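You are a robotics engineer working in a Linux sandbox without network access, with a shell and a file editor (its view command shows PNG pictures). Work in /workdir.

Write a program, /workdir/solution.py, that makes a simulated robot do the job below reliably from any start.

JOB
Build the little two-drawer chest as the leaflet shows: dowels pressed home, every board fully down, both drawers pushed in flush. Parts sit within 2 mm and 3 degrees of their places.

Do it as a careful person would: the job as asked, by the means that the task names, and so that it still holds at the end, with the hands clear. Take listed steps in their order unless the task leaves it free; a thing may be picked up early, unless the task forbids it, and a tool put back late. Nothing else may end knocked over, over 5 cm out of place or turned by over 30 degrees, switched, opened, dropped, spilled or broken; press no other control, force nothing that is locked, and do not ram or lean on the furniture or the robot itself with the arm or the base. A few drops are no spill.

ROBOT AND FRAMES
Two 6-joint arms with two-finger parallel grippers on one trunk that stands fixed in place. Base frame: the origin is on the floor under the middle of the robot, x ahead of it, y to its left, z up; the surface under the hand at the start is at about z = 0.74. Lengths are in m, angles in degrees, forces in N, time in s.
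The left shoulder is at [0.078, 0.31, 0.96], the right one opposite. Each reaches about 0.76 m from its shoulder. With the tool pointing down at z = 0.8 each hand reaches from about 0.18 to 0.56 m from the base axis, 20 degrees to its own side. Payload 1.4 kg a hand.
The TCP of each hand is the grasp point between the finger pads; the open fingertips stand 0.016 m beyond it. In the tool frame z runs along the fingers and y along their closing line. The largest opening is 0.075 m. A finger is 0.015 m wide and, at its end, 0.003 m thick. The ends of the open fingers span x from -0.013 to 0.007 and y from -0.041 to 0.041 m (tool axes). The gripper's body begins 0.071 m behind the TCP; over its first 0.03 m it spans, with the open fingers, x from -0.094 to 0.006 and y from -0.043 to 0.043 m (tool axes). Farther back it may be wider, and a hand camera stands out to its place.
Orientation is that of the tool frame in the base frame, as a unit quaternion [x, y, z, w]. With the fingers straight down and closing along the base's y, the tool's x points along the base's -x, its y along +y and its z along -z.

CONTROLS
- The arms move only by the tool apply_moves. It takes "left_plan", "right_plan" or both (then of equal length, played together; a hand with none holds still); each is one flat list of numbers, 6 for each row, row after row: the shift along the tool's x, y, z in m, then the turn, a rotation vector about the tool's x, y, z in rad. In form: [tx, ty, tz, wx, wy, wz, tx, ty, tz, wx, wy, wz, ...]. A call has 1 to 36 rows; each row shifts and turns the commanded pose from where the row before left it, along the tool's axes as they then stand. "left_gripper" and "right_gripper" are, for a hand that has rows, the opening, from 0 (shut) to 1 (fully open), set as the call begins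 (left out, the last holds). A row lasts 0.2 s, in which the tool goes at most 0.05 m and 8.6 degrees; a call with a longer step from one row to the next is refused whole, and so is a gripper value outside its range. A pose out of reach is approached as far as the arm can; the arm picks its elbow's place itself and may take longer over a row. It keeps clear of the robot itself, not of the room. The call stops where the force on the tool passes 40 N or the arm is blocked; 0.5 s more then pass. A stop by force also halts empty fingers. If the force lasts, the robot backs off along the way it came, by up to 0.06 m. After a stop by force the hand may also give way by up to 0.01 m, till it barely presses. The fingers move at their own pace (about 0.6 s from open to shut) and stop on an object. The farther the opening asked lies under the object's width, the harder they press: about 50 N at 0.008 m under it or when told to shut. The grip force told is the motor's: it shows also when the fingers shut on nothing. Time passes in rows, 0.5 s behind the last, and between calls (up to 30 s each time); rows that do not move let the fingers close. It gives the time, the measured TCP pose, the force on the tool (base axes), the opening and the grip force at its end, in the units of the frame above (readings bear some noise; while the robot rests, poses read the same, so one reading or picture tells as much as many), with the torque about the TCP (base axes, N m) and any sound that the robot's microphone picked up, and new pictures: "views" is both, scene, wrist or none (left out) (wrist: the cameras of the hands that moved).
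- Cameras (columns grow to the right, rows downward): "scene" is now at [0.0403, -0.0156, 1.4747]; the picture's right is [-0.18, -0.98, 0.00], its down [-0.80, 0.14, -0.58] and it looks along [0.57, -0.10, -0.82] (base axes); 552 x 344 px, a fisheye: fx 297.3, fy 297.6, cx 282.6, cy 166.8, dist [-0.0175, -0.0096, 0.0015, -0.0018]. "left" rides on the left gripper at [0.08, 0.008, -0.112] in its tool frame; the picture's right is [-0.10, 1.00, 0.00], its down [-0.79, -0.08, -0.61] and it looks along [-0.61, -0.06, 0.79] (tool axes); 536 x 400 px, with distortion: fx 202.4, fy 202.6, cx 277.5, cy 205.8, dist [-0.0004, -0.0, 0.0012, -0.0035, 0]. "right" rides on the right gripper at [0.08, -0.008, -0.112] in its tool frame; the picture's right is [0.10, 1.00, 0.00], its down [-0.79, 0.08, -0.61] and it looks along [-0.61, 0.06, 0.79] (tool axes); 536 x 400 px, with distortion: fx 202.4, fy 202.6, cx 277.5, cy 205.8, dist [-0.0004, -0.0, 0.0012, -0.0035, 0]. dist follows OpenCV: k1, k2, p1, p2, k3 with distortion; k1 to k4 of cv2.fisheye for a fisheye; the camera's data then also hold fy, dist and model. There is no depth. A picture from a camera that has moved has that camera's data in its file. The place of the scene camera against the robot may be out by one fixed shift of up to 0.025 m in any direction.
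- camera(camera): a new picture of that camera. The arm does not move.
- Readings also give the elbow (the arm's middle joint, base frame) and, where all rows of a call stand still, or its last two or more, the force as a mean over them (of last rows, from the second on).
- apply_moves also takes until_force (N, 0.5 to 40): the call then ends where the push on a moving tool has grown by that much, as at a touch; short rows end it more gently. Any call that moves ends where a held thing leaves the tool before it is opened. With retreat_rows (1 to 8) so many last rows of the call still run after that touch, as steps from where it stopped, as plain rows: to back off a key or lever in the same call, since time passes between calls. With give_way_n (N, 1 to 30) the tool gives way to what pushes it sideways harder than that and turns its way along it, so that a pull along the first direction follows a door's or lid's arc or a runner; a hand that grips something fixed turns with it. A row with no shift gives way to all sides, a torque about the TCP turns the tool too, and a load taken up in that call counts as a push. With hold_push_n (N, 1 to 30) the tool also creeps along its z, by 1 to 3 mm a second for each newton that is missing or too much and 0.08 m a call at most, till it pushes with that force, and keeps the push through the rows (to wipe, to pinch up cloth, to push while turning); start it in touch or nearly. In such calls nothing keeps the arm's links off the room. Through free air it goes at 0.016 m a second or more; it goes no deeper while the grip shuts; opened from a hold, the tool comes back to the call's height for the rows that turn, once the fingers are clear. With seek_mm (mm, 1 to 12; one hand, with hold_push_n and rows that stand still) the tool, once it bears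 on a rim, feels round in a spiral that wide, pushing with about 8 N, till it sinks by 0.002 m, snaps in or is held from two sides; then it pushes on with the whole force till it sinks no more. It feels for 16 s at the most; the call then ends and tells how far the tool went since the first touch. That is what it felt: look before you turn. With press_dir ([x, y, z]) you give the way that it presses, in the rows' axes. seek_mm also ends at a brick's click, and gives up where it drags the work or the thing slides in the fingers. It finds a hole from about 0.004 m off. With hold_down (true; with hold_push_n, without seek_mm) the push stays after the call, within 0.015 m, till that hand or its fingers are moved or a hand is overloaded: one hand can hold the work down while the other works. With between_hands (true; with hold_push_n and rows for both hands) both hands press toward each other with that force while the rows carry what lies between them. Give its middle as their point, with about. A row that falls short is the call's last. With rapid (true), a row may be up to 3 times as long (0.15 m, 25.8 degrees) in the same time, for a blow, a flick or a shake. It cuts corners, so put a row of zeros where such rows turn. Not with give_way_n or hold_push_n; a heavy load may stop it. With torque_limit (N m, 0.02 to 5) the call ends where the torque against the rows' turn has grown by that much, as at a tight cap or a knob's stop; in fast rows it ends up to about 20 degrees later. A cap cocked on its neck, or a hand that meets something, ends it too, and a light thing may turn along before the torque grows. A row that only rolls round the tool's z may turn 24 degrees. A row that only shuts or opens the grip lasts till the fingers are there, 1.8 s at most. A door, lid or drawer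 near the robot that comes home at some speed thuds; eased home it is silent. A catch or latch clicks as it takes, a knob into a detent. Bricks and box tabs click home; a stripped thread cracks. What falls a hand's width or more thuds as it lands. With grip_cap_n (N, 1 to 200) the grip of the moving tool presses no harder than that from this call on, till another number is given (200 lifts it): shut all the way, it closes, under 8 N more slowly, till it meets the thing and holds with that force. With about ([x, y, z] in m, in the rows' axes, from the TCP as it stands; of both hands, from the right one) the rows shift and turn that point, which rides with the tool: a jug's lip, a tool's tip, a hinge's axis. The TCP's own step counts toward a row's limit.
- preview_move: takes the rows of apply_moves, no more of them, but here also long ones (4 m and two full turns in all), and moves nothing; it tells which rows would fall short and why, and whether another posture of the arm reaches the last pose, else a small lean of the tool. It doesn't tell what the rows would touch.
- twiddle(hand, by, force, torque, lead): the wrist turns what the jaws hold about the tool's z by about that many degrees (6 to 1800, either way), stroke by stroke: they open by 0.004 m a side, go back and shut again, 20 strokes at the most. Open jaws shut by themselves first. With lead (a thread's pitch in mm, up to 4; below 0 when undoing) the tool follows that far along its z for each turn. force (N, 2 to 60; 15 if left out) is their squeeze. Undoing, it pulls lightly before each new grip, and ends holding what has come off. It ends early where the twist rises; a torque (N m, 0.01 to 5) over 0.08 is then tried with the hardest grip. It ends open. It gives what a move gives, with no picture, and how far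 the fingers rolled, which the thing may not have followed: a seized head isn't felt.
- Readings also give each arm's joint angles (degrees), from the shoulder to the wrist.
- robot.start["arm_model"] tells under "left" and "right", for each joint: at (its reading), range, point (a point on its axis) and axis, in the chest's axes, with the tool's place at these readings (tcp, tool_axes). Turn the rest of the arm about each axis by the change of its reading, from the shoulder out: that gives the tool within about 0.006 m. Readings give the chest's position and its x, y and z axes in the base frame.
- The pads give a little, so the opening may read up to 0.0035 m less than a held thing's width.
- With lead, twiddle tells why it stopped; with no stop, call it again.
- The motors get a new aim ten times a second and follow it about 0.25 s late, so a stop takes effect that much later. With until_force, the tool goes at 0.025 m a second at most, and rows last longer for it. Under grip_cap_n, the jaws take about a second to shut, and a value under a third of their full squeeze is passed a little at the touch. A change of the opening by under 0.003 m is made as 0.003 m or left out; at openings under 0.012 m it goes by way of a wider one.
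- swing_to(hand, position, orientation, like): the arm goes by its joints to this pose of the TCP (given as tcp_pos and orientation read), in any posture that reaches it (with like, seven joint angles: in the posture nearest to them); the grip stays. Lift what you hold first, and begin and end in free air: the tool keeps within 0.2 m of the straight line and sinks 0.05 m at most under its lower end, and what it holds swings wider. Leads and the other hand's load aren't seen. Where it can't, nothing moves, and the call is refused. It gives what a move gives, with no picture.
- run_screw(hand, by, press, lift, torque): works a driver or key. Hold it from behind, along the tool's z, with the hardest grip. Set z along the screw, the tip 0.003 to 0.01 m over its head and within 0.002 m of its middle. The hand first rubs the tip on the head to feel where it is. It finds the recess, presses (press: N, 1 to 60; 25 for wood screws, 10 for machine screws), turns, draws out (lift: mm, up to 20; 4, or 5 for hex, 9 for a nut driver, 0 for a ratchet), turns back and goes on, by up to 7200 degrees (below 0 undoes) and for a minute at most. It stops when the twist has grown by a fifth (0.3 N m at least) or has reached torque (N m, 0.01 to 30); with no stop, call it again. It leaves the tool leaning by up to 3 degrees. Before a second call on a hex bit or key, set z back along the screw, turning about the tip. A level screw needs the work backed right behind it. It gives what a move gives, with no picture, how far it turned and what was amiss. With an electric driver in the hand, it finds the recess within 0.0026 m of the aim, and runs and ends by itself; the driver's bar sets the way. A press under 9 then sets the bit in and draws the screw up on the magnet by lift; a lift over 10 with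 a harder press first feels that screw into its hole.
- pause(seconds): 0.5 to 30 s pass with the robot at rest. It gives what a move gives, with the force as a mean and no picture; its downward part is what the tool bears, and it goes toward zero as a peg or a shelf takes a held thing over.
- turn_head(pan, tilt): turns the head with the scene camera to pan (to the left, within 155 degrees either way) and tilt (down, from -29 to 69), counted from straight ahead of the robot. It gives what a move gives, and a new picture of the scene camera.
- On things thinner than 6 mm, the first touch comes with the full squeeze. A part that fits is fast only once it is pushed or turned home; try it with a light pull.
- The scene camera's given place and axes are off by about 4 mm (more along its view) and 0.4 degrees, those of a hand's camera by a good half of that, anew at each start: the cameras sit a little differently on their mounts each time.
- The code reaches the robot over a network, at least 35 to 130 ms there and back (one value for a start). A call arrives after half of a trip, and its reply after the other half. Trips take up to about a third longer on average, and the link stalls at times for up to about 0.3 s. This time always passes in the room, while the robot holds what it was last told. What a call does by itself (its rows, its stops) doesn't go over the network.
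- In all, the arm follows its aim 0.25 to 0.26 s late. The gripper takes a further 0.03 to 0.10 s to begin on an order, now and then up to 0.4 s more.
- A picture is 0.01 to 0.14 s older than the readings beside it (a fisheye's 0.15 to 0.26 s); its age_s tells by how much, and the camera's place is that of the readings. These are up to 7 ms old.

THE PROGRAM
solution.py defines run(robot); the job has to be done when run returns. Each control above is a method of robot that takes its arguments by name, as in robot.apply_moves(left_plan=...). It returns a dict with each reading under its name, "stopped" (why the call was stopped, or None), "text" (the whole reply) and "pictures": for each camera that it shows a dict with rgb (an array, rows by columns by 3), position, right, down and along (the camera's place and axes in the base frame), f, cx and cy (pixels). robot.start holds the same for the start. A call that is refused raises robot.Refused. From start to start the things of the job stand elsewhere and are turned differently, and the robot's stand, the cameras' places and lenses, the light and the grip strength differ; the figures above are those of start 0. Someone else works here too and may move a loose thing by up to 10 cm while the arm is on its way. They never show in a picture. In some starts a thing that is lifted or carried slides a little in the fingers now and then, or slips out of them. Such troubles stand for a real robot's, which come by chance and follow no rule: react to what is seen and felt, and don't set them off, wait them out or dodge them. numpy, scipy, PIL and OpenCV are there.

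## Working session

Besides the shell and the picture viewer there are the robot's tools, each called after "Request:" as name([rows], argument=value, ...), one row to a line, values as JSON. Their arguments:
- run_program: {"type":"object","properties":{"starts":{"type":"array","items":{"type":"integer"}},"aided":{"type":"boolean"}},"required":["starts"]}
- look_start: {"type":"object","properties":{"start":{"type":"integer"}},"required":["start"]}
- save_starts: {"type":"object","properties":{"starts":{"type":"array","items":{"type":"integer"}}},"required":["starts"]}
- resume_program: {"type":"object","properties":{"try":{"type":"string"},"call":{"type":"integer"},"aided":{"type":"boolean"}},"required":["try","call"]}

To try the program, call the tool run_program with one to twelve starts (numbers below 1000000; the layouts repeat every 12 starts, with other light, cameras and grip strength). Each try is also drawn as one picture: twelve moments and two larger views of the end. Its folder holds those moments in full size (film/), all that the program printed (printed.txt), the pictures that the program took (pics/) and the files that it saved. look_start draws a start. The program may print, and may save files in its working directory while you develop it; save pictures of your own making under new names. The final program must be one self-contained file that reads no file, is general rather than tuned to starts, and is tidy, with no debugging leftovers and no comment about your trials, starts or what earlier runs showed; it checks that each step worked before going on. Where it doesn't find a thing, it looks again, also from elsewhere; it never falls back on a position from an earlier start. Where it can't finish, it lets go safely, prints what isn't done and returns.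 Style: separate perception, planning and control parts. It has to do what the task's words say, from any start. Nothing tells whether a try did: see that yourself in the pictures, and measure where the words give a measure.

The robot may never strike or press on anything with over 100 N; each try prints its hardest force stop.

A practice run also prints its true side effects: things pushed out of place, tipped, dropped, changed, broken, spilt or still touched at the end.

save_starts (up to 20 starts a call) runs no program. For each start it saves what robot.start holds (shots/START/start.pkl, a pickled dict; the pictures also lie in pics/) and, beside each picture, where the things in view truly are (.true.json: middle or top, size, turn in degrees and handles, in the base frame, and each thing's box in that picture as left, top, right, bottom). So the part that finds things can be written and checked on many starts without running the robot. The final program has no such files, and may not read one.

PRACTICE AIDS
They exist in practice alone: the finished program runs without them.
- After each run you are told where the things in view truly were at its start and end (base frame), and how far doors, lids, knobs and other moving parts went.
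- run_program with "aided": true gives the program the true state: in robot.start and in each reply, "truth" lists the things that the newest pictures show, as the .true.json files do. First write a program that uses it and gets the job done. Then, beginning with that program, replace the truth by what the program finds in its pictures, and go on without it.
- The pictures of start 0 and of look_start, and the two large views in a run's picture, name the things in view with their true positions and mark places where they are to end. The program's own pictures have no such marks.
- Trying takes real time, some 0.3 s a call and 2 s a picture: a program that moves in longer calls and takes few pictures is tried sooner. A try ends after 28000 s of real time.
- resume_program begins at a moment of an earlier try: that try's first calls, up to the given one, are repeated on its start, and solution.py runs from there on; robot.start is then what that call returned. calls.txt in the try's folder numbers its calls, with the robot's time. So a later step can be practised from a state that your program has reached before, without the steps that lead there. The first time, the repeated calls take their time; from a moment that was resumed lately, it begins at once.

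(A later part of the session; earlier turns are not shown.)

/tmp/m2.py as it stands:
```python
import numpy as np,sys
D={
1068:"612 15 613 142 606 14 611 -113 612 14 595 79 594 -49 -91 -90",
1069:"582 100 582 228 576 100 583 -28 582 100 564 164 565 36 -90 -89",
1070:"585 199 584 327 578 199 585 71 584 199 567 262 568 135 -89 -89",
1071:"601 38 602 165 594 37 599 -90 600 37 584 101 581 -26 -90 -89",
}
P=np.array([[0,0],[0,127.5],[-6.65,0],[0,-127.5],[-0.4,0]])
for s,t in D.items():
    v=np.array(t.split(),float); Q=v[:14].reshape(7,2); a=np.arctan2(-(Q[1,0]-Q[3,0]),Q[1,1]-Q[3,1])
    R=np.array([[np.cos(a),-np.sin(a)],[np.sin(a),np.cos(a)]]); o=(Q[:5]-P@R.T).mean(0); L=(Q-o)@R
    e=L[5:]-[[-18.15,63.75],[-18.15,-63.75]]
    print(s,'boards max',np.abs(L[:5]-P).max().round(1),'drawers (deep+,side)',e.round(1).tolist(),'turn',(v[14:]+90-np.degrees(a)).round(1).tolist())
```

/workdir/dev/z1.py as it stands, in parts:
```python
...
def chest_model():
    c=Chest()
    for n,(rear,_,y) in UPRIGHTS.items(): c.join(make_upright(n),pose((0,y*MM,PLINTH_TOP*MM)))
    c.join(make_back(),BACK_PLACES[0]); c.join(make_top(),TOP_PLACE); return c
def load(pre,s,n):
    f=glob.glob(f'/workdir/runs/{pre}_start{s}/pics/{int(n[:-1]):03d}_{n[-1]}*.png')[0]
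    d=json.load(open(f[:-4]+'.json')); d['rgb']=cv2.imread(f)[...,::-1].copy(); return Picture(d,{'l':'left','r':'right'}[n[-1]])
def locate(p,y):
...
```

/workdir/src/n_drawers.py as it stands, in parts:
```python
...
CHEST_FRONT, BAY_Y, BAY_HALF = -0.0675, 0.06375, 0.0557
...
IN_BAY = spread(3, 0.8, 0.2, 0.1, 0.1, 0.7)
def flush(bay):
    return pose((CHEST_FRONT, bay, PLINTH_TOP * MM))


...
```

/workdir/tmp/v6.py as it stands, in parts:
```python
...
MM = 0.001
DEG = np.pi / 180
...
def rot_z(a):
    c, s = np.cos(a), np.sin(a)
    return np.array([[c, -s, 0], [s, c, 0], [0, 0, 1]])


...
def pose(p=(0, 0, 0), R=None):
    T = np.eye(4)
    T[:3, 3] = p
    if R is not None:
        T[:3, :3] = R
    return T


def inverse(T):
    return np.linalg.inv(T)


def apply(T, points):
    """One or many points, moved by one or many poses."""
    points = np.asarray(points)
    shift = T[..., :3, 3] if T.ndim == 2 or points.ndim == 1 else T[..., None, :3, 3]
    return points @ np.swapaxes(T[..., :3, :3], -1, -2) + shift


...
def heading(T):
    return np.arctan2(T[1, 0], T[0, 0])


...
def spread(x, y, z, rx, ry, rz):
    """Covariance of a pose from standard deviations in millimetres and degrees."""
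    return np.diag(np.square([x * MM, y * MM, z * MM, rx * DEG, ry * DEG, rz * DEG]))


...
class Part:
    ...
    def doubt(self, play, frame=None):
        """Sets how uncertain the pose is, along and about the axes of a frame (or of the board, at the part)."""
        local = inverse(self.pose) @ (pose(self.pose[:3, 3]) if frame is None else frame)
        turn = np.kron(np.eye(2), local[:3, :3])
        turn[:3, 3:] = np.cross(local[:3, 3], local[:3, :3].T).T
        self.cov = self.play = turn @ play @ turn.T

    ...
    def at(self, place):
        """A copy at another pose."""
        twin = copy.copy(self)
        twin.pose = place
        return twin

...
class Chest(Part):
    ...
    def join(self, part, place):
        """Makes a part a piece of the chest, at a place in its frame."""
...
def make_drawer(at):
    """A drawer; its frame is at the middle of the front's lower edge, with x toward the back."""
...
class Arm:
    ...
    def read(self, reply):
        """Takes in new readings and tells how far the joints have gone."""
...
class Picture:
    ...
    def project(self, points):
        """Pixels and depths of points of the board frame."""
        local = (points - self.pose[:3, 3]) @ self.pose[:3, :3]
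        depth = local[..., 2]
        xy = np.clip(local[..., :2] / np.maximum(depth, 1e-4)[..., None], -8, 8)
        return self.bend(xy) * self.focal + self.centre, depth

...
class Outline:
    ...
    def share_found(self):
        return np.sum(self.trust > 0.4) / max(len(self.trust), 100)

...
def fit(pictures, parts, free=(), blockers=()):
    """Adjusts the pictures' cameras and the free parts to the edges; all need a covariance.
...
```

View /tmp/a.png

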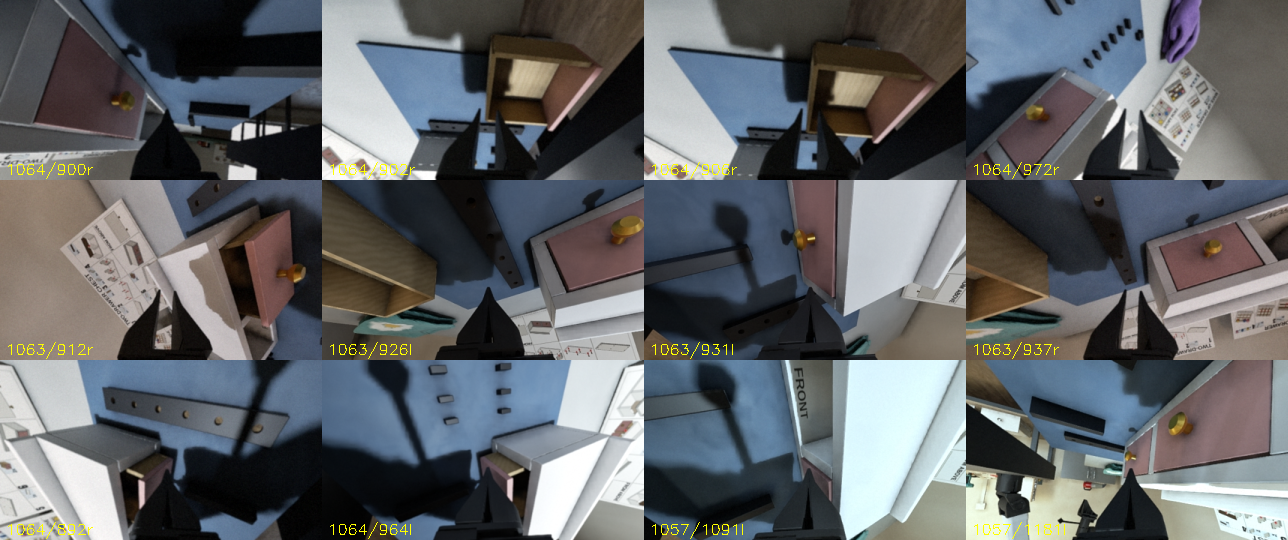

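```bash
cd /workdir; cat > dev/z2.py <<'EOF'
import os
os.environ['OMP_NUM_THREADS']=os.environ['OPENBLAS_NUM_THREADS']='1'
import sys,pickle,re
sys.argv=sys.argv[:1]
exec(open('/workdir/dev/z1.py').read().split("if __name__")[0])
T={}
for f in ('/tmp/m.py','/tmp/m2.py'):
    for s,t in re.findall(r'(\d{4}):"([^"]+)"',open(f).read()): T[int(s)]=np.array(t.split(),float)
P=np.array([[0,0],[0,127.5],[-6.65,0],[0,-127.5],[-0.4,0]])
def truth(v):
    Q=v[:14].reshape(7,2); a=np.arctan2(-(Q[1,0]-Q[3,0]),Q[1,1]-Q[3,1])
    R=np.array([[np.cos(a),-np.sin(a)],[np.sin(a),np.cos(a)]]); o=(Q[:5]-P@R.T).mean(0); L=(Q-o)@R
    e=np.c_[L[5:]-[[-18.15,63.75],[-18.15,-63.75]],v[14:]+90-np.degrees(a)]
    return e[::-1],o[1]/1000
def work(s):
    r=glob.glob(f'/workdir/runs/*_start{s}')[-1]; pre=os.path.basename(r)[:3]; e,y=truth(T[s])
    fs=sorted((int(os.path.basename(f).split('_')[0]),os.path.basename(f).split('_')[1][0]) for f in glob.glob(r+'/pics/*.png'))
    out=[]
    for n,c in fs:
        if n<fs[-1][0]-150 or c=='s': continue
        p=load(pre,s,f'{n}{c}')
        px,dep=p.project(np.array([[0.375,y+b,0.8] for b in (-BAY_Y,BAY_Y)]))
        if p.pose[0,3]>0.42 or not np.any((dep>0.05)&(dep<0.3)&np.all((px>40)&(px<[500,330]),axis=1)): continue
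        sc,q,ch,dd=locate(p,y)
        if sc>25 and q.outline.share_found()>0.62: out.append(dict(pre=pre,s=s,n=f'{n}{c}',cam=inverse(ch.pose)@q.pose,sc=sc,share=q.outline.share_found(),e=e,last=fs[-1][0]))
    return out
if __name__=='__main__':
    from multiprocessing import Pool
    with Pool(2) as pool: data=sum(pool.map(work,sorted(T),1),[])
    pickle.dump(data,open('/tmp/dr.pkl','wb')); print(len(data))
    for s in sorted(T): print(s,[(d['n'],round(d['sc'])) for d in data if d['s']==s])
EOF
time timeout 420 python3 dev/z2.py
```

```text
531
1032 [('916r', 43), ('932r', 75), ('938l', 44), ('940l', 49), ('946r', 39), ('948r', 52), ('950r', 54), ('953r', 40), ('956r', 52), ('969r', 44), ('971r', 52), ('973r', 51), ('975r', 43), ('979r', 53), ('981r', 26), ('983r', 26), ('984r', 26), ('1000r', 31), ('1015r', 59), ('1022l', 50), ('1024l', 50), ('1030r', 72), ('1033l', 59), ('1035l', 48), ('1039r', 51), ('1041r', 49), ('1045r', 38)]
1033 [('876r', 36), ('881l', 54), ('883l', 52), ('888l', 43), ('895l', 60), ('900l', 43), ('905l', 65), ('945r', 28), ('966l', 38), ('973l', 37), ('981l', 60), ('984l', 44), ('986l', 51), ('991l', 54), ('993l', 57), ('998l', 47), ('1002r', 48), ('1004r', 42), ('1006r', 37)]
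1034 [('1153l', 26), ('1164l', 44), ('1168l', 46), ('1174r', 50), ('1192r', 51), ('1195r', 50), ('1210l', 30), ('1229l', 43), ('1235l', 51), ('1240l', 43), ('1242l', 54), ('1247l', 54), ('1251r', 48), ('1253r', 51), ('1258r', 43)]
1035 [('838r', 31), ('857r', 51), ('863l', 43), ('865l', 44), ('870l', 64), ('932l', 49), ('943l', 71), ('946l', 47), ('951l', 61), ('953l', 58), ('957l', 50), ('961r', 52), ('963r', 47), ('966r', 34)]
1036 [('1036l', 28), ('1050l', 46), ('1052l', 28), ('1063l', 52), ('1080r', 28), ('1118l', 37), ('1136l', 40), ('1140l', 49), ('1146r', 64), ('1149l', 54), ('1154l', 48), ('1158r', 47), ('1160r', 54), ('1163r', 37)]
1037 [('1163r', 42), ('1165r', 33), ('1180l', 56), ('1183l', 43), ('1189r', 47), ('1205r', 28), ('1224l', 31), ('1226l', 31), ('1226r', 46), ('1228r', 42), ('1241l', 37), ('1243l', 38), ('1245l', 40), ('1261l', 47), ('1264l', 50), ('1269l', 63), ('1271l', 57), ('1275l', 55), ('1279r', 42), ('1281r', 39), ('1284r', 32)]
1038 [('997l', 44), ('999l', 44), ('1004l', 87), ('1027r', 58), ('1031r', 54), ('1033r', 54), ('1036r', 54), ('1045r', 60), ('1052r', 60), ('1058r', 61), ('1064r', 62), ('1067r', 56), ('1070r', 53), ('1073r', 55), ('1096r', 28), ('1113r', 78), ('1116l', 59), ('1121l', 53), ('1125r', 56), ('1129r', 38)]
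1039 [('879r', 37), ('881r', 44), ('884l', 28), ('901l', 45), ('906l', 50), ('940l', 29), ('942l', 30), ('958l', 32), ('960l', 55), ('972l', 58), ('976l', 34), ('981l', 68), ('986l', 52), ('993l', 61), ('997l', 48), ('1001r', 53), ('1003r', 53), ('1005r', 42)]
1040 [('977r', 60), ('984l', 46), ('990r', 74), ('995l', 42), ('998l', 47), ('1005r', 72), ('1025r', 56), ('1027r', 55), ('1029r', 60), ('1032r', 55), ('1038r', 26), ('1045r', 27), ('1058r', 33), ('1062l', 35), ('1076r', 71), ('1080l', 50), ('1082l', 50), ('1087l', 76), ('1089l', 57), ('1094l', 50), ('1098r', 56), ('1100r', 54), ('1104r', 40)]
1041 [('905r', 34), ('912l', 45), ('919l', 69), ('922l', 44), ('924l', 44), ('930r', 75), ('934l', 48), ('939l', 46), ('941l', 39), ('944l', 49), ('966r', 36), ('971r', 39), ('985l', 45), ('1000l', 52), ('1010l', 34), ('1015l', 35), ('1017l', 58), ('1022l', 50), ('1026r', 39), ('1028r', 36), ('1032r', 33)]
1042 [('850l', 40), ('853l', 38), ('876l', 69), ('878r', 38), ('885r', 26), ('888r', 26), ('894r', 30), ('895r', 30), ('913r', 31), ('919r', 32), ('923r', 39), ('930r', 76), ('935l', 50), ('937l', 52), ('943r', 61), ('945l', 58), ('957r', 58), ('959r', 57), ('964r', 43)]
1043 [('1050r', 50), ('1052r', 50), ('1054r', 42), ('1057r', 50), ('1116r', 26), ('1118r', 55), ('1125l', 35), ('1133r', 54), ('1141l', 44), ('1147r', 43), ('1150l', 54), ('1153l', 52), ('1155l', 51), ('1159r', 45), ('1162r', 39)]
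1044 [('903r', 30), ('905r', 44), ('927r', 56), ('960l', 25), ('962l', 25), ('979l', 43), ('993l', 52), ('999l', 30), ('1005r', 47), ('1008l', 55), ('1010l', 47), ('1014r', 52), ('1016r', 52), ('1020r', 37)]
1045 [('931l', 61), ('935l', 53), ('941r', 72), ('983r', 32), ('987r', 31), ('999l', 29), ('1001l', 40), ('1004l', 30), ('1017l', 56), ('1022l', 54), ('1024l', 52), ('1029l', 71), ('1031l', 60), ('1038l', 49), ('1042r', 46), ('1044r', 41), ('1047r', 42)]
1046 [('986l', 42), ('988l', 32), ('1001l', 57), ('1007l', 49), ('1009l', 52), ('1014l', 60), ('1073l', 51), ('1079l', 56), ('1087l', 72), ('1092l', 49), ('1097l', 77), ('1099l', 64), ('1103l', 57), ('1108r', 51), ('1110r', 54), ('1113r', 32)]
1047 [('855l', 28), ('855r', 31), ('868r', 27), ('894r', 72), ('899l', 45), ('905r', 66), ('923l', 46), ('927l', 44), ('931l', 44), ('958l', 55), ('962l', 43), ('965l', 44), ('970l', 58), ('972l', 56), ('975l', 54), ('979r', 52), ('981r', 50), ('984r', 39)]
1048 [('1037l', 60), ('1040l', 39), ('1044l', 40), ('1050l', 56), ('1090l', 30), ('1092l', 37), ('1094l', 38), ('1094r', 52), ('1096l', 35), ('1096r', 50), ('1112l', 31), ('1114l', 48), ('1116l', 45), ('1132l', 57), ('1138l', 49), ('1143l', 35), ('1145l', 54), ('1148l', 49), ('1152r', 41), ('1154r', 36), ('1159r', 33)]
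1049 [('831r', 37), ('836l', 26), ('852l', 45), ('855l', 44), ('861r', 82), ('878r', 30), ('885l', 31), ('897l', 29), ('899l', 30), ('901l', 31), ('901r', 45), ('905l', 32), ('905r', 44), ('919l', 30), ('921l', 33), ('923l', 36), ('935l', 64), ('939l', 29), ('945r', 73), ('948l', 55), ('952l', 45), ('956r', 44), ('958r', 37), ('961r', 36)]
1050 [('896r', 40), ('913l', 46), ('938r', 52), ('940r', 53), ('942r', 47), ('945r', 51), ('977r', 30), ('980l', 38), ('982l', 35), ('998l', 59), ('1007l', 62), ('1009l', 54), ('1012l', 47), ('1016r', 41), ('1018r', 42), ('1022r', 40)]
1051 [('1057l', 33), ('1106l', 30), ('1108l', 28), ('1110l', 27), ('1110r', 38), ('1115r', 38), ('1128l', 31), ('1130l', 47), ('1132l', 37), ('1135l', 40), ('1142l', 42), ('1149l', 46), ('1151l', 52), ('1156l', 53), ('1158l', 56), ('1162l', 46), ('1166r', 42), ('1168r', 37), ('1170r', 37)]
1052 [('848l', 31), ('860r', 33), ('862r', 38), ('866l', 44), ('870l', 41), ('879r', 44), ('901r', 52), ('903r', 49), ('906r', 49), ('909r', 51), ('915r', 26), ('923r', 25), ('936r', 31), ('952l', 56), ('958l', 29), ('963l', 54), ('965l', 57), ('967l', 48), ('971r', 52), ('973r', 52), ('976r', 41)]
1053 [('833l', 50), ('838l', 53), ('846r', 38), ('853l', 46), ('859r', 62), ('862l', 47), ('864l', 46), ('866l', 46), ('870l', 37), ('873l', 46), ('898l', 33), ('900l', 33), ('900r', 31), ('904l', 35), ('904r', 28), ('920l', 39), ('923r', 52), ('927l', 39), ('931l', 42), ('939l', 62), ('942l', 51), ('944l', 52), ('949l', 61), ('951l', 61), ('953l', 49), ('957r', 54), ('959r', 50), ('963r', 39)]
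1054 [('962r', 39), ('964r', 48), ('966r', 30), ('979r', 66), ('1005r', 47), ('1007r', 48), ('1009r', 44), ('1012r', 52), ('1061r', 77), ('1068l', 40), ('1071l', 43), ('1077r', 68), ('1080l', 58), ('1087r', 46), ('1090r', 37)]
1055 [('972r', 72), ('975l', 50), ('980l', 41), ('1011r', 51), ('1013r', 53), ('1015r', 48), ('1018r', 52), ('1022r', 28), ('1029r', 26), ('1041r', 28), ('1043r', 43), ('1049l', 36), ('1059r', 30), ('1064l', 44), ('1067l', 48), ('1073r', 67), ('1076l', 59), ('1078l', 52), ('1082r', 42), ('1084r', 45), ('1089r', 44)]
1068 [('1050r', 36), ('1052r', 42), ('1069l', 82), ('1072l', 46), ('1074l', 44), ('1080l', 66), ('1133r', 58), ('1137l', 30), ('1143l', 65), ('1148l', 46), ('1151l', 47), ('1157r', 44), ('1160l', 55), ('1164l', 47), ('1168r', 54), ('1170r', 52), ('1174r', 37)]
1069 [('883l', 52), ('888l', 48), ('893l', 53), ('937r', 36), ('943r', 32), ('947r', 31), ('960l', 36), ('962l', 33), ('975l', 82), ('981l', 53), ('984l', 46), ('989l', 41), ('992l', 63), ('996l', 57), ('1000r', 50), ('1002r', 42), ('1005r', 35)]
1070 [('1050l', 45), ('1054l', 37), ('1067l', 57), ('1071l', 51), ('1076l', 50), ('1111l', 27), ('1113l', 27), ('1113r', 29), ('1120l', 29), ('1120r', 29), ('1135l', 50), ('1137l', 27), ('1149l', 67), ('1154l', 50), ('1160r', 58), ('1163l', 59), ('1165l', 48), ('1169r', 41), ('1171r', 49), ('1173r', 32)]
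1071 [('752l', 61), ('771l', 45), ('771r', 30), ('776l', 50), ('776r', 36), ('788r', 29), ('790r', 26), ('806r', 62), ('821l', 28), ('827l', 34), ('829l', 32), ('843r', 26), ('859l', 55), ('862l', 31), ('864l', 31), ('869l', 71), ('872l', 58), ('874l', 49), ('878r', 47), ('880r', 50), ('883r', 34)]
real	2m10.268s
user	4m12.080s
sys	0m1.324s
```

```bash
cd /workdir; cat > dev/z3.py <<'EOF'
import os
os.environ['OMP_NUM_THREADS']=os.environ['OPENBLAS_NUM_THREADS']='1'
import sys,pickle,re
exec(open('/workdir/dev/z1.py').read().split("if __name__")[0])
data=pickle.load(open('/tmp/dr.pkl','rb'))
second=dict(x.split(':') for x in "1032:1030r 1033:991l 1034:1240l 1035:951l 1036:1146r 1037:1269l 1038:1113r 1039:993l 1040:1087l 1041:1015l 1042:943r 1043:1147r 1044:1005r 1045:1029l 1046:1097l 1047:970l 1048:1143l 1049:945r 1050:1007l 1051:1156l 1052:963l 1053:949l 1054:1077r 1055:1073r 1068:1157r 1069:989l 1070:1160r 1071:869l".split())
first=dict(x.split(':') for x in "1032:946r 1033:905l 1034:1174r 1035:870l 1036:1063l 1037:1189r 1038:1004l 1039:906l 1040:1005r 1041:930r 1042:876l 1044:927r 1045:941r 1046:1014l 1047:905r 1048:1050l 1049:861r 1050:913l 1052:879r 1053:859r 1054:979r 1055:972r 1068:1080l 1069:893l 1070:1076l".split())
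C=chest_model(); C.pose=np.eye(4)
def work(d):
    s=str(d['s']); kind='first' if first.get(s)==d['n'] else 'second' if second[s]==d['n'] else 'after' if int(d['n'][:-1])>int(second[s][:-1]) else None
    if kind is None: return []
    p=load(d['pre'],s,d['n']); p.pose=d['cam']; out=[]
    dd=[make_drawer(flush(b)) for b in (-BAY_Y,BAY_Y)]
    for k,dr in enumerate(dd):
        rest=[dd[1-k]]
        def go(start,play,part=None,joint=True,blk=()):
            tw=(part or dr).at(start); tw.doubt(play); r=copy.copy(p); r.cov=spread(1,1,1,.3,.3,.3) if joint else spread(.01,.01,.01,.001,.001,.001)
            res=fit([r],[C,tw] if joint else [tw],[tw],[copy.copy(o) for o in rest]+list(blk)+([] if joint else [C]))
            own=r.outline.owner==(1 if joint else 0)
            return (tw.pose[0,3]-CHEST_FRONT)*1e3,heading(tw.pose)/DEG,*res[tw],r.outline.trust.sum(),len(own),r.outline.trust[own].sum(),np.sqrt(tw.cov[0,0])*1e3,r.pose
        e0=go(dr.pose,IN_BAY)
        if e0[2]<18 or e0[3]<0.5*e0[2]: continue
        ms=[go(dr.pose@pose((dp*MM,0,0),rot_z(sk*DEG)),spread(1,0.8,0.2,0.1,0.1,0.5)) for dp in (-3,-1.5,0,1.5,3) for sk in (-1.4,0,1.4)]
        knob=dr.at(dr.pose); knob.boxes=[]
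        p0=p.pose; p.pose=e0[-1]
        kn=go(dr.pose@pose((e0[0]*MM,0,0)),spread(2,0.5,0.1,0.01,0.01,0.01),knob); p.pose=p0
        out.append(dict(s=s,n=d['n'],kind=kind,k=k,true=d['e'][k],cam=d['cam'],e0=e0[:-1],ms=np.array([m[:-1] for m in ms]),kn=kn[:-1]))
    if kind=='first' and out: out=[max(out,key=lambda o:o['e0'][3])]
    if kind=='second' and len(out)>1: min(out,key=lambda o:o['e0'][3])['kind']='after'
    return out
if __name__=='__main__':
    from multiprocessing import Pool
    with Pool(2) as pool: res=sum(pool.map(work,data,4),[])
    pickle.dump(res,open('/tmp/dr2.pkl','wb')); print(len(res))
EOF
time timeout 400 python3 dev/z3.py; cat > dev/z4.py <<'EOF'
import pickle,numpy as np
res=pickle.load(open('/tmp/dr2.pkl','rb'))
def soft(ms,col,T,sc):
    w=np.exp((sc-sc.max())/T); return (w*ms[:,col]).sum()/w.sum()
est={'e0':lambda r:r['e0'][0],'knob':lambda r:r['kn'][0],
 'best_total':lambda r:r['ms'][np.argmax(r['ms'][:,4]),0],
 'best_share':lambda r:r['ms'][np.argmax(r['ms'][:,4]/r['ms'][:,5]),0],
 'best_own':lambda r:r['ms'][np.argmax(r['ms'][:,6]/np.maximum(r['ms'][:,2],20)),0],
 'best_net':lambda r:r['ms'][np.argmax(r['ms'][:,4]-0.5*r['ms'][:,5]),0],
 'soft_net':lambda r:soft(r['ms'],0,1.5,r['ms'][:,4]-0.5*r['ms'][:,5]),
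 'soft_total':lambda r:soft(r['ms'],0,2,r['ms'][:,4]),
 'mean':lambda r:r['ms'][:,0].mean(),'zero':lambda r:0}
for kinds in (('first','second'),('after',)):
    R=[r for r in res if r['kind'] in kinds]; t=np.array([r['true'][0] for r in R]); print(kinds,len(R),'true mean/std',t.mean().round(2),t.std().round(2))
    for n,f in est.items():
        v=np.array([f(r) for r in R]); e=v-t
        print(f'  {n:11s} bias {e.mean():5.2f} std {e.std():.2f} max {np.abs(e-e.mean()).max():.2f} slope {np.polyfit(t,v,1)[0]:.2f}')
R=[r for r in res if r['kind'] in ('first','second')]
for r in sorted(R,key=lambda r:r['true'][0]): print(r['s'],r['n'],r['k'],r['true'].round(1),'cam',((r['cam'][:3,3]-[-0.0675,(2*r['k']-1)*0.06375,0.055])*1e3).round(),' '.join(f'{f(r):5.1f}' for f in est.values()),'skew',round(r['e0'][1],1),r['kn'][2:4])
EOF
python3 dev/z4.py
```

```text
271
('first', 'second') 53 true mean/std 0.2 0.69
  e0          bias -0.50 std 0.66 max 1.38 slope 0.37
  knob        bias -1.18 std 1.75 max 4.64 slope 0.94
  best_total  bias -0.74 std 0.78 max 2.11 slope 0.18
  best_share  bias -0.61 std 0.81 max 2.92 slope 0.31
  best_own    bias -0.69 std 0.75 max 1.82 slope 0.24
  best_net    bias -0.74 std 0.71 max 1.87 slope 0.29
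  soft_net    bias -0.60 std 0.62 max 1.52 slope 0.32
  soft_total  bias -0.67 std 0.67 max 1.83 slope 0.24
  mean        bias -0.47 std 0.62 max 1.80 slope 0.30
  zero        bias -0.20 std 0.69 max 1.92 slope 0.00
('after',) 218 true mean/std 0.16 0.7
  e0          bias -0.55 std 0.69 max 2.81 slope 0.45
  knob        bias -0.68 std 1.83 max 5.38 slope 0.50
  best_total  bias -0.81 std 0.77 max 2.69 slope 0.39
  best_share  bias -0.60 std 0.74 max 2.24 slope 0.55
  best_own    bias -0.54 std 0.92 max 4.56 slope 0.53
  best_net    bias -0.70 std 0.68 max 2.00 slope 0.54
  soft_net    bias -0.56 std 0.64 max 1.99 slope 0.45
  soft_total  bias -0.68 std 0.67 max 2.21 slope 0.40
  mean        bias -0.37 std 0.68 max 2.22 slope 0.31
  zero        bias -0.16 std 0.70 max 1.88 slope 0.00
1054 979r 0 [-1.7 -0.3  1.9] cam [-116.  -73.   72.]  -0.8  -2.9  -0.8  -0.8  -0.8  -0.8  -0.8  -0.8  -0.8   0.0 skew 1.4 (19, 10)
1052 879r 0 [-1.6  0.3 -1.7] cam [-81. -47. 201.]  -1.4  -1.6  -1.4  -1.4  -1.4  -1.4  -1.1  -1.0  -0.3   0.0 skew -0.2 (13, 7)
1048 1143l 1 [-1.3 -0.7  1.3] cam [-70.  81.  43.]  -0.6  -3.8  -1.1  -1.1  -1.1  -1.1  -1.1  -0.9  -0.9   0.0 skew 0.2 (25, 15)
1036 1063l 0 [-1.1 -0.2  1.1] cam [-42. -61. 160.]  -0.4   0.3   0.1  -0.4   0.1   0.1  -0.2  -0.0  -0.3   0.0 skew 1.2 (21, 12)
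1041 1015l 1 [-1.   0.6 -1.3] cam [-90.  87.   7.]  -0.9  -0.4  -1.0  -1.0  -1.0  -1.0  -0.9  -0.9  -0.9   0.0 skew -1.0 (23, 13)
1050 913l 0 [-1.  -0.6  1.1] cam [-86.  94.  54.]  -1.1  -3.5  -0.7  -0.9  -1.0  -0.9  -0.9  -0.9  -1.0   0.0 skew 0.7 (21, 11)
1071 869l 0 [-0.7  0.1  1.7] cam [-109.  111.  140.]  -1.2  -2.5  -1.1  -1.3  -1.1  -1.1  -1.2  -1.2  -0.5   0.0 skew 1.4 (17, 12)
1044 927r 0 [-0.6  0.7  1.2] cam [-126.  -47.   75.]  -0.8  -3.0  -1.5  -0.7  -0.4  -1.5  -1.2  -1.5  -1.0   0.0 skew 0.7 (20, 13)
1035 870l 0 [-0.5 -0.5  0.7] cam [-100.  -29.  155.]   0.2  -1.6  -0.6   0.1   0.1  -0.6  -0.3  -0.6   0.1   0.0 skew 0.8 (17, 9)
1055 972r 0 [-0.2  0.7  0.2] cam [-168.   73.   98.]  -1.3  -5.5  -0.9  -1.4  -1.4  -1.9  -1.4  -1.4  -1.3   0.0 skew 0.1 (19, 11)
1047 970l 1 [-0.2  0.5 -0.6] cam [-87. 102.  59.]   0.1  -0.4  -0.0  -0.7  -0.8  -0.8  -0.7  -0.6  -0.4   0.0 skew -0.7 (17, 8)
1046 1097l 0 [-0.2  0.1 -0.4] cam [-103.   58.  163.]  -0.3  -1.8  -0.1  -0.3  -0.4  -1.0  -0.7  -0.6  -0.6   0.0 skew -0.0 (17, 10)
1036 1146r 1 [-0.   1.3 -0.9] cam [-87.  -9. 147.]  -1.3  -1.3  -0.8  -0.8  -0.8  -0.8  -0.8  -0.8  -0.9   0.0 skew -0.2 (23, 12)
1032 946r 0 [-0.  -0.3  0.2] cam [-112.  -55.   92.]   0.4  -1.4  -0.0  -0.0  -0.0  -0.0  -0.4  -0.5  -0.2   0.0 skew 0.6 (34, 16)
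1069 989l 1 [-0.   0.3 -0.2] cam [-64. 116.  25.]  -0.1   0.8  -0.6  -0.1  -0.1  -0.1  -0.1  -0.4  -0.3   0.0 skew -0.8 (20, 10)
1049 861r 0 [-0.  -0.2  0.1] cam [-97. -48. 163.]  -0.6  -1.3  -0.9  -0.9  -0.5  -0.9  -0.8  -0.8  -0.6   0.0 skew 0.5 (20, 14)
1035 951l 1 [-0.   0.1 -0.3] cam [-119.  -24.  123.]  -0.0  -1.0  -0.7  -0.7  -0.6  -0.7  -0.5  -0.6  -0.2   0.0 skew 0.1 (19, 11)
1037 1269l 1 [-0.  -0.2 -0.4] cam [-87.  76.  64.]   0.5  -1.2   0.4   0.5   0.4   0.4   0.4   0.4   0.3   0.0 skew -1.2 (21, 8)
1051 1156l 1 [0.1 0.1 0. ] cam [-133.  -25.  122.]   0.0  -1.6   0.0   0.2  -2.1   0.0  -0.3  -0.1  -0.5   0.0 skew -0.1 (16, 10)
1053 859r 0 [ 0.1  0.8 -1. ] cam [-134.  -15.  115.]  -0.5  -2.0  -0.5  -0.5  -0.5  -0.5  -0.7  -0.7  -0.7   0.0 skew -0.3 (19, 11)
1048 1050l 0 [ 0.2 -0.3  0.3] cam [-110.  -33.  112.]  -0.3  -1.9  -0.3  -0.3  -0.1  -0.3  -0.3  -0.3  -0.4   0.0 skew 0.4 (21, 10)
1040 1005r 0 [0.3 0.3 0.6] cam [-86. -30. 156.]  -0.8  -0.8  -0.9  -0.9  -0.9  -0.9  -0.3  -0.3   0.3   0.0 skew 2.2 (17, 9)
1033 905l 1 [0.3 0.2 0.2] cam [ -93. -150.  141.]  -0.7   0.2  -0.9  -0.3  -0.3  -0.3   0.1  -0.2   0.2   0.0 skew -0.3 (15, 6)
1033 991l 1 [0.3 0.2 0.2] cam [-110.   73.   81.]   1.0  -0.7   0.5  -0.2  -0.2   0.6   0.4   0.5   0.5   0.0 skew -0.4 (20, 11)
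1055 1073r 1 [ 0.3  0.2 -0.8] cam [-143.   89.   90.]  -0.1  -2.2  -1.3  -1.3  -1.3  -1.3  -0.7  -0.5  -0.3   0.0 skew -0.7 (22, 12)
1038 1004l 0 [0.3 0.3 0.9] cam [-79.  71. 147.]  -0.4  -0.7  -0.5  -0.5  -0.4  -0.5  -0.4  -0.4   0.0   0.0 skew -0.3 (21, 11)
1038 1113r 0 [0.3 0.3 0.9] cam [-110.   57.  157.]  -0.1  -1.1  -0.1  -0.3   0.0   0.0  -0.2  -0.1  -0.2   0.0 skew 0.3 (25, 14)
1068 1157r 1 [ 0.4  0.7 -0.6] cam [-124.  -65.   52.]  -0.6  -2.9  -2.2   1.9  -1.4  -1.4   0.7  -1.3   0.0   0.0 skew -0.2 (22, 17)
1068 1080l 0 [0.4 0.2 0.4] cam [-78. -11. 183.]   0.4   3.6  -0.1   0.5   0.5   0.5   0.4   0.2   0.3   0.0 skew 0.9 (18, 12)
1045 941r 0 [ 0.4 -0.2  0.4] cam [-119. -101.   70.]  -1.0   0.7  -1.0  -0.9  -1.1  -1.1  -0.9  -1.0  -0.9   0.0 skew 0.4 (16, 10)
1052 963l 1 [ 0.4 -0.1  0.3] cam [-145.  -23.  131.]  -0.5  -1.5  -0.5  -0.5  -0.5  -0.5  -0.6  -0.5  -0.5   0.0 skew 0.6 (16, 9)
1045 1029l 1 [ 0.4 -0.7 -0.6] cam [-58.  44. 176.]  -0.0   3.7  -0.1  -0.1   0.8  -0.1   0.1   0.1   0.3   0.0 skew -0.7 (17, 12)
1041 930r 0 [ 0.5  0.2 -0.3] cam [-111.  -11.  124.]  -0.3  -1.6  -0.8  -0.8  -0.8  -0.8  -0.7  -0.7  -0.7   0.0 skew 0.3 (21, 11)
1032 1030r 1 [ 0.5  0.2 -0.8] cam [-99. -24. 166.]  -0.7  -0.9  -0.7  -0.6  -0.6  -0.7  -0.7  -0.7  -0.6   0.0 skew 0.4 (17, 13)
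1069 893l 0 [ 0.5 -0.2  0.8] cam [-86.  19. 133.]   0.0  -1.6  -1.3  -1.3   0.1  -1.3  -0.2  -0.3   0.0   0.0 skew 0.1 (18, 9)
1050 1007l 1 [ 0.5 -0.1  0.1] cam [-46.  -1. 203.]   0.6  -0.2   0.6   0.6   0.6   0.6   0.6   0.6   0.6   0.0 skew 0.5 (17, 10)
1037 1189r 0 [ 0.5 -0.7  0.6] cam [-73. -83.  92.]  -0.0  -0.9  -0.0  -1.0  -1.0  -1.0  -0.1  -0.0   0.2   0.0 skew 0.4 (18, 12)
1049 945r 1 [ 0.5 -0.7  1.1] cam [-96.  43. 151.]  -0.3  -1.1  -0.2  -0.2  -0.8  -0.2  -0.4  -0.4  -0.5   0.0 skew -0.1 (19, 11)
1070 1076l 1 [ 0.8 -0.7  0.8] cam [-78.  33. 163.]  -0.1   3.1  -0.1  -0.1  -0.1  -0.1  -0.3  -0.2  -0.2   0.0 skew 0.0 (18, 14)
1042 876l 1 [0.8 0.3 0.8] cam [-102.   75.  121.]  -0.5  -1.1  -0.4  -0.2  -0.2  -0.4  -0.4  -0.4  -0.4   0.0 skew -0.1 (18, 9)
1039 906l 0 [ 0.8 -0.1  0.3] cam [-124.  -34.  108.]  -0.2  -1.9  -0.2  -0.3  -0.3  -0.2  -0.3  -0.4  -0.4   0.0 skew 0.3 (18, 10)
1039 993l 0 [ 0.8 -0.1  0.3] cam [-149.  252.  148.]   0.1  -0.7  -0.1  -0.1  -0.3  -0.1   0.0  -0.1   0.2   0.0 skew -0.7 (13, 8)
1040 1087l 1 [ 0.8 -0.2 -0.4] cam [-90.  55. 125.]  -0.7  -0.9  -0.6  -0.6  -0.7  -0.6  -0.5  -0.5  -0.5   0.0 skew -0.3 (22, 12)
1054 1077r 1 [ 0.8  1.2 -0.1] cam [-138.  -58.  143.]  -0.4  -1.8  -0.4  -0.4  -0.5  -0.4  -0.4  -0.4  -0.5   0.0 skew -0.6 (17, 10)
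1047 905r 0 [0.8 0.  0.4] cam [-82. -44. 152.]  -0.6   4.3  -0.8  -0.7  -0.8  -0.8  -0.6  -0.6   0.3   0.0 skew 1.1 (18, 15)
1034 1174r 0 [ 0.8 -0.1  0.6] cam [-114.  -79.  105.]  -0.3  -0.5  -0.6  -0.1  -0.2  -0.6  -0.3  -0.5  -0.1   0.0 skew 0.5 (25, 14)
1034 1240l 1 [ 0.8  0.4 -0.4] cam [-91. 141.  25.]  -0.6  -0.3  -0.4  -0.4  -0.8  -0.4  -0.5  -0.4  -0.5   0.0 skew -0.8 (14, 7)
1043 1147r 1 [ 0.8  0.1 -0.6] cam [-47. -61. 120.]  -0.0  -2.7  -0.1  -0.7  -0.7  -0.7  -0.3  -0.2   0.1   0.0 skew 0.0 (18, 6)
1046 1014l 1 [ 0.8  0.6 -0.4] cam [-135.   65.  163.]   0.4  -1.5   0.1   0.5   0.1   0.1  -0.1  -0.2   0.1   0.0 skew -0.9 (16, 10)
1044 1005r 1 [0.9 0.2 0.2] cam [-147.  -77.   93.]  -0.1  -3.0  -0.4   0.6   0.2  -0.4  -0.2  -0.3  -0.0   0.0 skew 1.2 (20, 12)
1053 949l 1 [1.1 0.2 0. ] cam [-63.  65. 135.]   0.3   3.6   0.1   1.3   0.1   0.1   0.4   0.4   0.4   0.0 skew -0.3 (15, 10)
1042 943r 0 [ 1.3 -0.2  0.8] cam [-146.   31.   82.]  -0.4  -1.9  -0.6  -2.2  -0.6  -0.6  -0.8  -0.7  -0.4   0.0 skew -0.6 (19, 13)
1070 1160r 0 [ 1.3 -0.2  0.8] cam [-148.  -80.   57.]   1.4  -0.9  -1.6   0.0   0.0   0.0   0.1  -1.2   0.6   0.0 skew 1.0 (19, 11)
real	0m46.592s
user	1m31.248s
sys	0m0.236s
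```

```bash
cd /workdir; cat > dev/z5.py <<'EOF'
import sys,pickle
exec(open('/workdir/dev/z1.py').read().split("if __name__")[0])
res=pickle.load(open('/tmp/dr2.pkl','rb')); data={(str(d['s']),d['n']):d for d in pickle.load(open('/tmp/dr.pkl','rb'))}
R=[r for r in res if r['kind'] in ('first','second')]
pick=[r for r in R if (r['s'],r['n']) in [('1041','1015l'),('1069','989l'),('1048','1143l'),('1050','1007l'),('1036','1063l'),('1068','1080l'),('1047','905r'),('1043','1147r'),('1044','927r'),('1055','972r'),('1037','1189r'),('1053','949l'),('1034','1240l'),('1049','861r'),('1040','1087l')]]
ims=[]
for r in pick:
    d=data[r['s'],r['n']]; p=load(d['pre'],r['s'],r['n']); p.pose=d['cam']
    dr=make_drawer(flush((2*r['k']-1)*BAY_Y)@pose((r['true'][0]*MM,r['true'][1]*MM,0)))
    c=p.project(apply(dr.pose,np.array([[-0.012,0,0.039]])))[0][0]; Z=5; h=25
    M=np.array([[Z,0,-(c[0]-h)*Z],[0,Z,-(c[1]-h)*Z]]); im=cv2.warpAffine(p.rgb[...,::-1].astype(np.uint8),M,(2*h*Z,2*h*Z),flags=cv2.INTER_CUBIC)
    for q in p.project(apply(dr.pose,dr.rounds[0][0]))[0]: cv2.circle(im,tuple(int(v) for v in M@[*q,1]),1,(255,255,0),-1)
    ims.append(im)
while len(ims)%5: ims.append(ims[0]*0)
cv2.imwrite('/tmp/a.png',np.vstack([np.hstack(ims[i:i+5]) for i in range(0,len(ims),5)]))
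EOF
python3 dev/z5.py; sed -n 62,254p src/d_vision.py
```

```text
    def on_level(self, pixels, z):
        rays = self.rays(pixels)
        return self.pose[:3, 3] + rays * ((z - self.pose[2, 3]) / rays[..., 2:])

    def inside(self, pixels, margin=2):
        return np.all((pixels > margin) & (pixels < self.size - 1 - margin), axis=-1)

    def sample(self, pixels, image=None):
        image = self.rgb if image is None else image
        flat = pixels.reshape(-1, pixels.shape[-2], 2).astype(np.float32)
        values = cv2.remap(image, flat, None, cv2.INTER_LINEAR, borderMode=cv2.BORDER_REPLICATE)
        return values.reshape(pixels.shape[:-1] + image.shape[2:])


class Solids:
    """The boxes of some parts as they stand, for rays and distances."""

    def __init__(self, parts, bulk=True):
        rows = [(part, lo, hi, colour) for part in parts for lo, hi, colour in part.boxes + part.bulk * bulk]
        self.parts = [row[0] for row in rows]
        self.axes = np.array([part.pose[:3, :3] for part in self.parts]).reshape(-1, 3, 3)
        self.middle = np.array([apply(part.pose, (lo + hi) / 2) for part, lo, hi, _ in rows]).reshape(-1, 3)
        self.half = np.array([(hi - lo) / 2 for _, lo, hi, _ in rows]).reshape(-1, 3)
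        self.colour = np.array([row[3] for row in rows] + [OTHER])

    def entries(self, origin, rays):
        """For each ray and each box the depth at which it enters (infinite if never), and that for each pair of faces."""
        rays = rays.reshape(-1, 3).astype(np.float32)
        start = np.einsum('bji,bj->bi', self.axes, origin - self.middle)
        enters, leave = [], np.inf
        for axis in range(3):
            slope = 1 / (rays @ self.axes[:, :, axis].T.astype(np.float32) + np.float32(1e-9))
            middle = -start[:, axis].astype(np.float32) * slope
            reach = self.half[:, axis].astype(np.float32) * np.abs(slope)
            enters.append(middle - reach)
            leave = np.minimum(leave, middle + reach)
        enter = np.maximum(np.maximum(enters[0], enters[1]), enters[2])
        enter[(enter > leave) | (enter < 0.02)] = np.inf
        return enter, enters

    def cast(self, origin, rays):
        """For each ray the depth of the first hit, the box (-1 for none) and its face."""
        shape, (enter, enters) = rays.shape[:-1], self.entries(origin, rays)
        box = enter.argmin(axis=1)
        row = np.arange(len(box))
        depth = enter[row, box]
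        face = np.argmax([e[row, box] for e in enters], axis=0)
        none = np.isinf(depth)
        return depth.reshape(shape), np.where(none, -1, box).reshape(shape), np.where(none, 0, face).reshape(shape)

    def distance(self, points, far=0.04, steep=1.0):
        """Signed distance of each point from the nearest box, up to a limit; heights count steep times."""
        flat = points.reshape(-1, 3).astype(np.float32)
        order = np.argsort(flat[:, 1])
        x, y, z = ordered = np.ascontiguousarray(flat[order].T)
        least = np.full(len(flat), far, np.float32)
        reach = np.einsum('bij,bj->bi', np.abs(self.axes), self.half) + far
        low, high = self.middle - reach, self.middle + reach
        for b in np.flatnonzero(np.all((high > ordered.min(axis=1)) & (low < ordered.max(axis=1)), axis=1)):
            i, j = np.searchsorted(y, np.float32([low[b, 1], high[b, 1]]))
            near = i + np.flatnonzero((z[i:j] < high[b, 2]) & (x[i:j] > low[b, 0]) & (x[i:j] < high[b, 0]))
            beyond = np.abs(self.axes[b].T @ (ordered[:, near] - self.middle[b][:, None])) - self.half[b][:, None]
            beyond[np.abs(self.axes[b, 2]).argmax()] *= steep
            outside = np.sqrt(np.square(np.maximum(beyond, 0)).sum(axis=0))
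            least[near] = np.minimum(least[near], outside + np.minimum(beyond.max(axis=0), 0))
        result = np.empty_like(least)
        result[order] = least
        return result.reshape(points.shape[:-1])


def box_pieces(picture, part):
    """Short pieces (from, to) of the box edges of a part that face the camera."""
    eye = apply(inverse(part.pose), picture.pose[:3, 3])
    lines = []
    for lo, hi, _ in part.boxes:
        ends = (lo, hi)
        facing = (eye < lo, eye > hi)
        for axis, a, b in BOX_EDGES:
            i, j = (axis + 1) % 3, (axis + 2) % 3
            if facing[a][i] or facing[b][j]:
                line = np.array([lo, hi])
                line[:, i], line[:, j] = ends[a][i], ends[b][j]
                lines.append(line)
    if not lines:
        return np.zeros((0, 2, 3))
    lines = apply(part.pose, np.array(lines))
    share = np.linspace(0, 1, 41)
    pixels, depth = picture.project(lines[:, :1] + share[:, None] * (lines[:, 1:] - lines[:, :1]))
    seen = picture.inside(pixels, -10) & (depth > 0.02)
    lengths = np.linalg.norm(np.diff(pixels, axis=1), axis=2) * (seen[:, 1:] & seen[:, :-1])
    pieces = [np.zeros((0, 2, 3))]
    for line, run in zip(lines, np.c_[np.zeros(len(lines)), np.cumsum(lengths, axis=1)]):
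        if run[-1] > 7:
            cuts = np.interp(np.linspace(1.5, run[-1] - 1.5, int(run[-1] / 16) + 2), run, share)
            points = line[0] + cuts[:, None] * (line[1] - line[0])
            pieces.append(np.stack([points[:-1], points[1:]], axis=1))
    return np.concatenate(pieces)


def round_pieces(picture, points):
    """Short pieces of the outline of a convex round piece, with its inside on their left."""
    pixels, depth = picture.project(points)
    if depth.min() < 0.02 or not picture.inside(pixels).any():
        return np.zeros((0, 2, 3))
    hull = cv2.convexHull(pixels.astype(np.float32), clockwise=True, returnPoints=False)[:, 0]
    hull = np.r_[hull, hull[0]]
    run = np.r_[0, np.cumsum(np.linalg.norm(np.diff(pixels[hull], axis=0), axis=1))]
    if run[-1] < 11:
        return np.zeros((0, 2, 3))
    middles = np.linspace(0, run[-1], max(6, int(run[-1] / 4)), endpoint=False)
    at = (middles[:, None] + [-0.8, 0.8]) % run[-1]
    return np.stack([np.interp(at, run, points[hull, axis]) for axis in range(3)], axis=-1)


class Outline:
    """The pieces of outline that a picture should show of some parts."""

    def __init__(self, picture, parts, solids):
        pieces, owner, colour = [np.zeros((0, 2, 3))], [], []
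        for index, part in enumerate(parts):
            if part.edges:
                groups = [(round_pieces(picture, apply(part.pose, points)), c) for points, c in part.rounds]
                for found, c in groups + [(box_pieces(picture, part), -1)]:
                    pieces.append(found)
                    owner += [index] * len(found)
                    colour += [c] * len(found)
        pieces, owner, colour = np.concatenate(pieces), np.array(owner, int), np.array(colour, int)
        pixels, depth = picture.project(pieces)
        along = unit(pixels[:, 1] - pixels[:, 0] + 1e-9)
        normal = np.c_[-along[:, 1], along[:, 0]]
        across = pixels[:, :, None] + np.array([-2.6, -0.8, 0.8, 2.6])[:, None] * normal[:, None, None]
        hit, box, face = solids.cast(picture.pose[:3, 3], picture.rays(across))
        label, seen = box * 3 + face, solids.colour[box]
        is_round = colour >= 0
        hidden = hit < (depth * 0.96 - 0.002)[:, :, None]
        grazing = picture.focal[0] * 0.06
        near = np.abs(hit - depth[:, :, None]) < depth[:, :, None] / grazing
        index_of = {id(part): index for index, part in enumerate(parts)}
        own = np.array([index_of.get(id(part), -1) for part in solids.parts] + [-1])[box] == owner[:, None, None]
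        step = (label[:, :, 1] != label[:, :, 2]) & np.any((own & near)[:, :, 1:3], axis=2)
        flush = (face[:, :, 1] == face[:, :, 2]) & (seen[:, :, 1] == seen[:, :, 2]) & np.all(near[:, :, 1:3], axis=2)
        step &= ~(flush & np.all(own[:, :, 1:3], axis=2))
        contrast = seen[:, :, 1] != seen[:, :, 2]
        alone = (label[:, :, 0] == label[:, :, 1]) & (label[:, :, 2] == label[:, :, 3])
        plain = (seen[:, :, 0] == seen[:, :, 1]) & (seen[:, :, 2] == seen[:, :, 3])
        good_box = np.all(step & (alone | (contrast & plain)), axis=1) & np.all(seen[:, 0] == seen[:, 1], axis=1)
        covered = hit < (depth - 0.0006 - depth / picture.focal[0])[:, :, None]
        sunk = np.any(covered[:, :, 1], axis=1) & (colour != BLACK)
        good_round = ~sunk & ~np.any(hidden[:, :, :2] | (hidden & ~own)[:, :, 2:], axis=(1, 2))
        keep = np.where(is_round, good_round, good_box) & np.all(picture.inside(pixels, 4), axis=1)
        sides = np.c_[np.where(is_round, colour, seen[:, 0, 1]), seen[:, 0, 2]]

        self.picture, self.owner, self.sides = picture, owner[keep], sides[keep]
        self.pixels, self.normal, self.points = pixels[keep], normal[keep], pieces[keep].mean(axis=1)
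        self.noise = np.where(is_round, 0.5, np.where(np.all(alone & contrast, axis=1), 0.3, 0.55))[keep]
        moved = picture.project(self.points[:, None] + np.vstack([np.zeros(3), 1e-4 * np.eye(3)]))[0]
        self.slope = np.einsum('nij,nj->ni', moved[:, 1:] - moved[:, :1], self.normal) / 1e-4
        self.trust = np.zeros(len(self.owner))

    def search(self, reach):
        """The four likeliest edges across each piece: their offsets in pixels and their weights."""
        if len(self.owner) == 0:
            return np.zeros((0, 4)), np.zeros((0, 4))
        steps = np.arange(-reach - 2, reach + 2.1, 0.5)
        share = np.linspace(0, 1, 7)[:, None]
        line = self.pixels[:, :1] + share * (self.pixels[:, 1:] - self.pixels[:, :1])
        profile = self.picture.sample(line[:, :, None] + steps[:, None] * self.normal[:, None, None]).mean(axis=1)
        change = profile[:, 3:] + profile[:, 2:-1] - profile[:, 1:-2] - profile[:, :-3]
        strength = np.sqrt(np.square(change).mean(axis=2)) / 2
        before, middle, after = strength[:, :-2], strength[:, 1:-1], strength[:, 2:]
        fine = 0.25 * (after - before) / np.maximum(2 * middle - before - after, 1e-3)
        offsets = (steps[2:-3] + 0.25) + np.clip(fine, -0.25, 0.25)
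        logs = np.log(profile + 12)
        jump = logs[:, :-5] - logs[:, 5:]
        light, tint = jump.mean(axis=2), jump[..., 0] - jump[..., 2]
        expected = TINT[self.sides[:, 0]] - TINT[self.sides[:, 1]]
        misfit = np.square((light - expected[:, :1]) / 0.6) + np.square((tint - 0.8 * expected[:, 1:]) / 0.28)
        match = np.where(np.isnan(misfit), 0.4, 0.04 + np.exp(-0.5 * np.nan_to_num(misfit)))
        weights = np.where((middle >= before) & (middle > after), match * middle ** 2 / (middle ** 2 + 36), 0)
        best = np.argsort(-weights * (1 - 0.3 * np.abs(offsets) / reach), axis=1)[:, :4]
        return np.take_along_axis(offsets, best, 1), np.take_along_axis(weights, best, 1)

    def share_found(self):
        return np.sum(self.trust > 0.4) / max(len(self.trust), 100)

    def jacobian(self, T):
        """Pixels that each piece moves for a step of a frame T that carries it."""
        return np.c_[self.slope @ T[:3, :3], np.cross(self.points - T[:3, 3], self.slope) @ T[:3, :3]]


def agreement(offsets, weights, moved, width):
    """Weight of each found edge when the pieces have moved so far."""
    return weights * np.exp(-0.5 * np.square((offsets - moved[..., None]) / width))
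```

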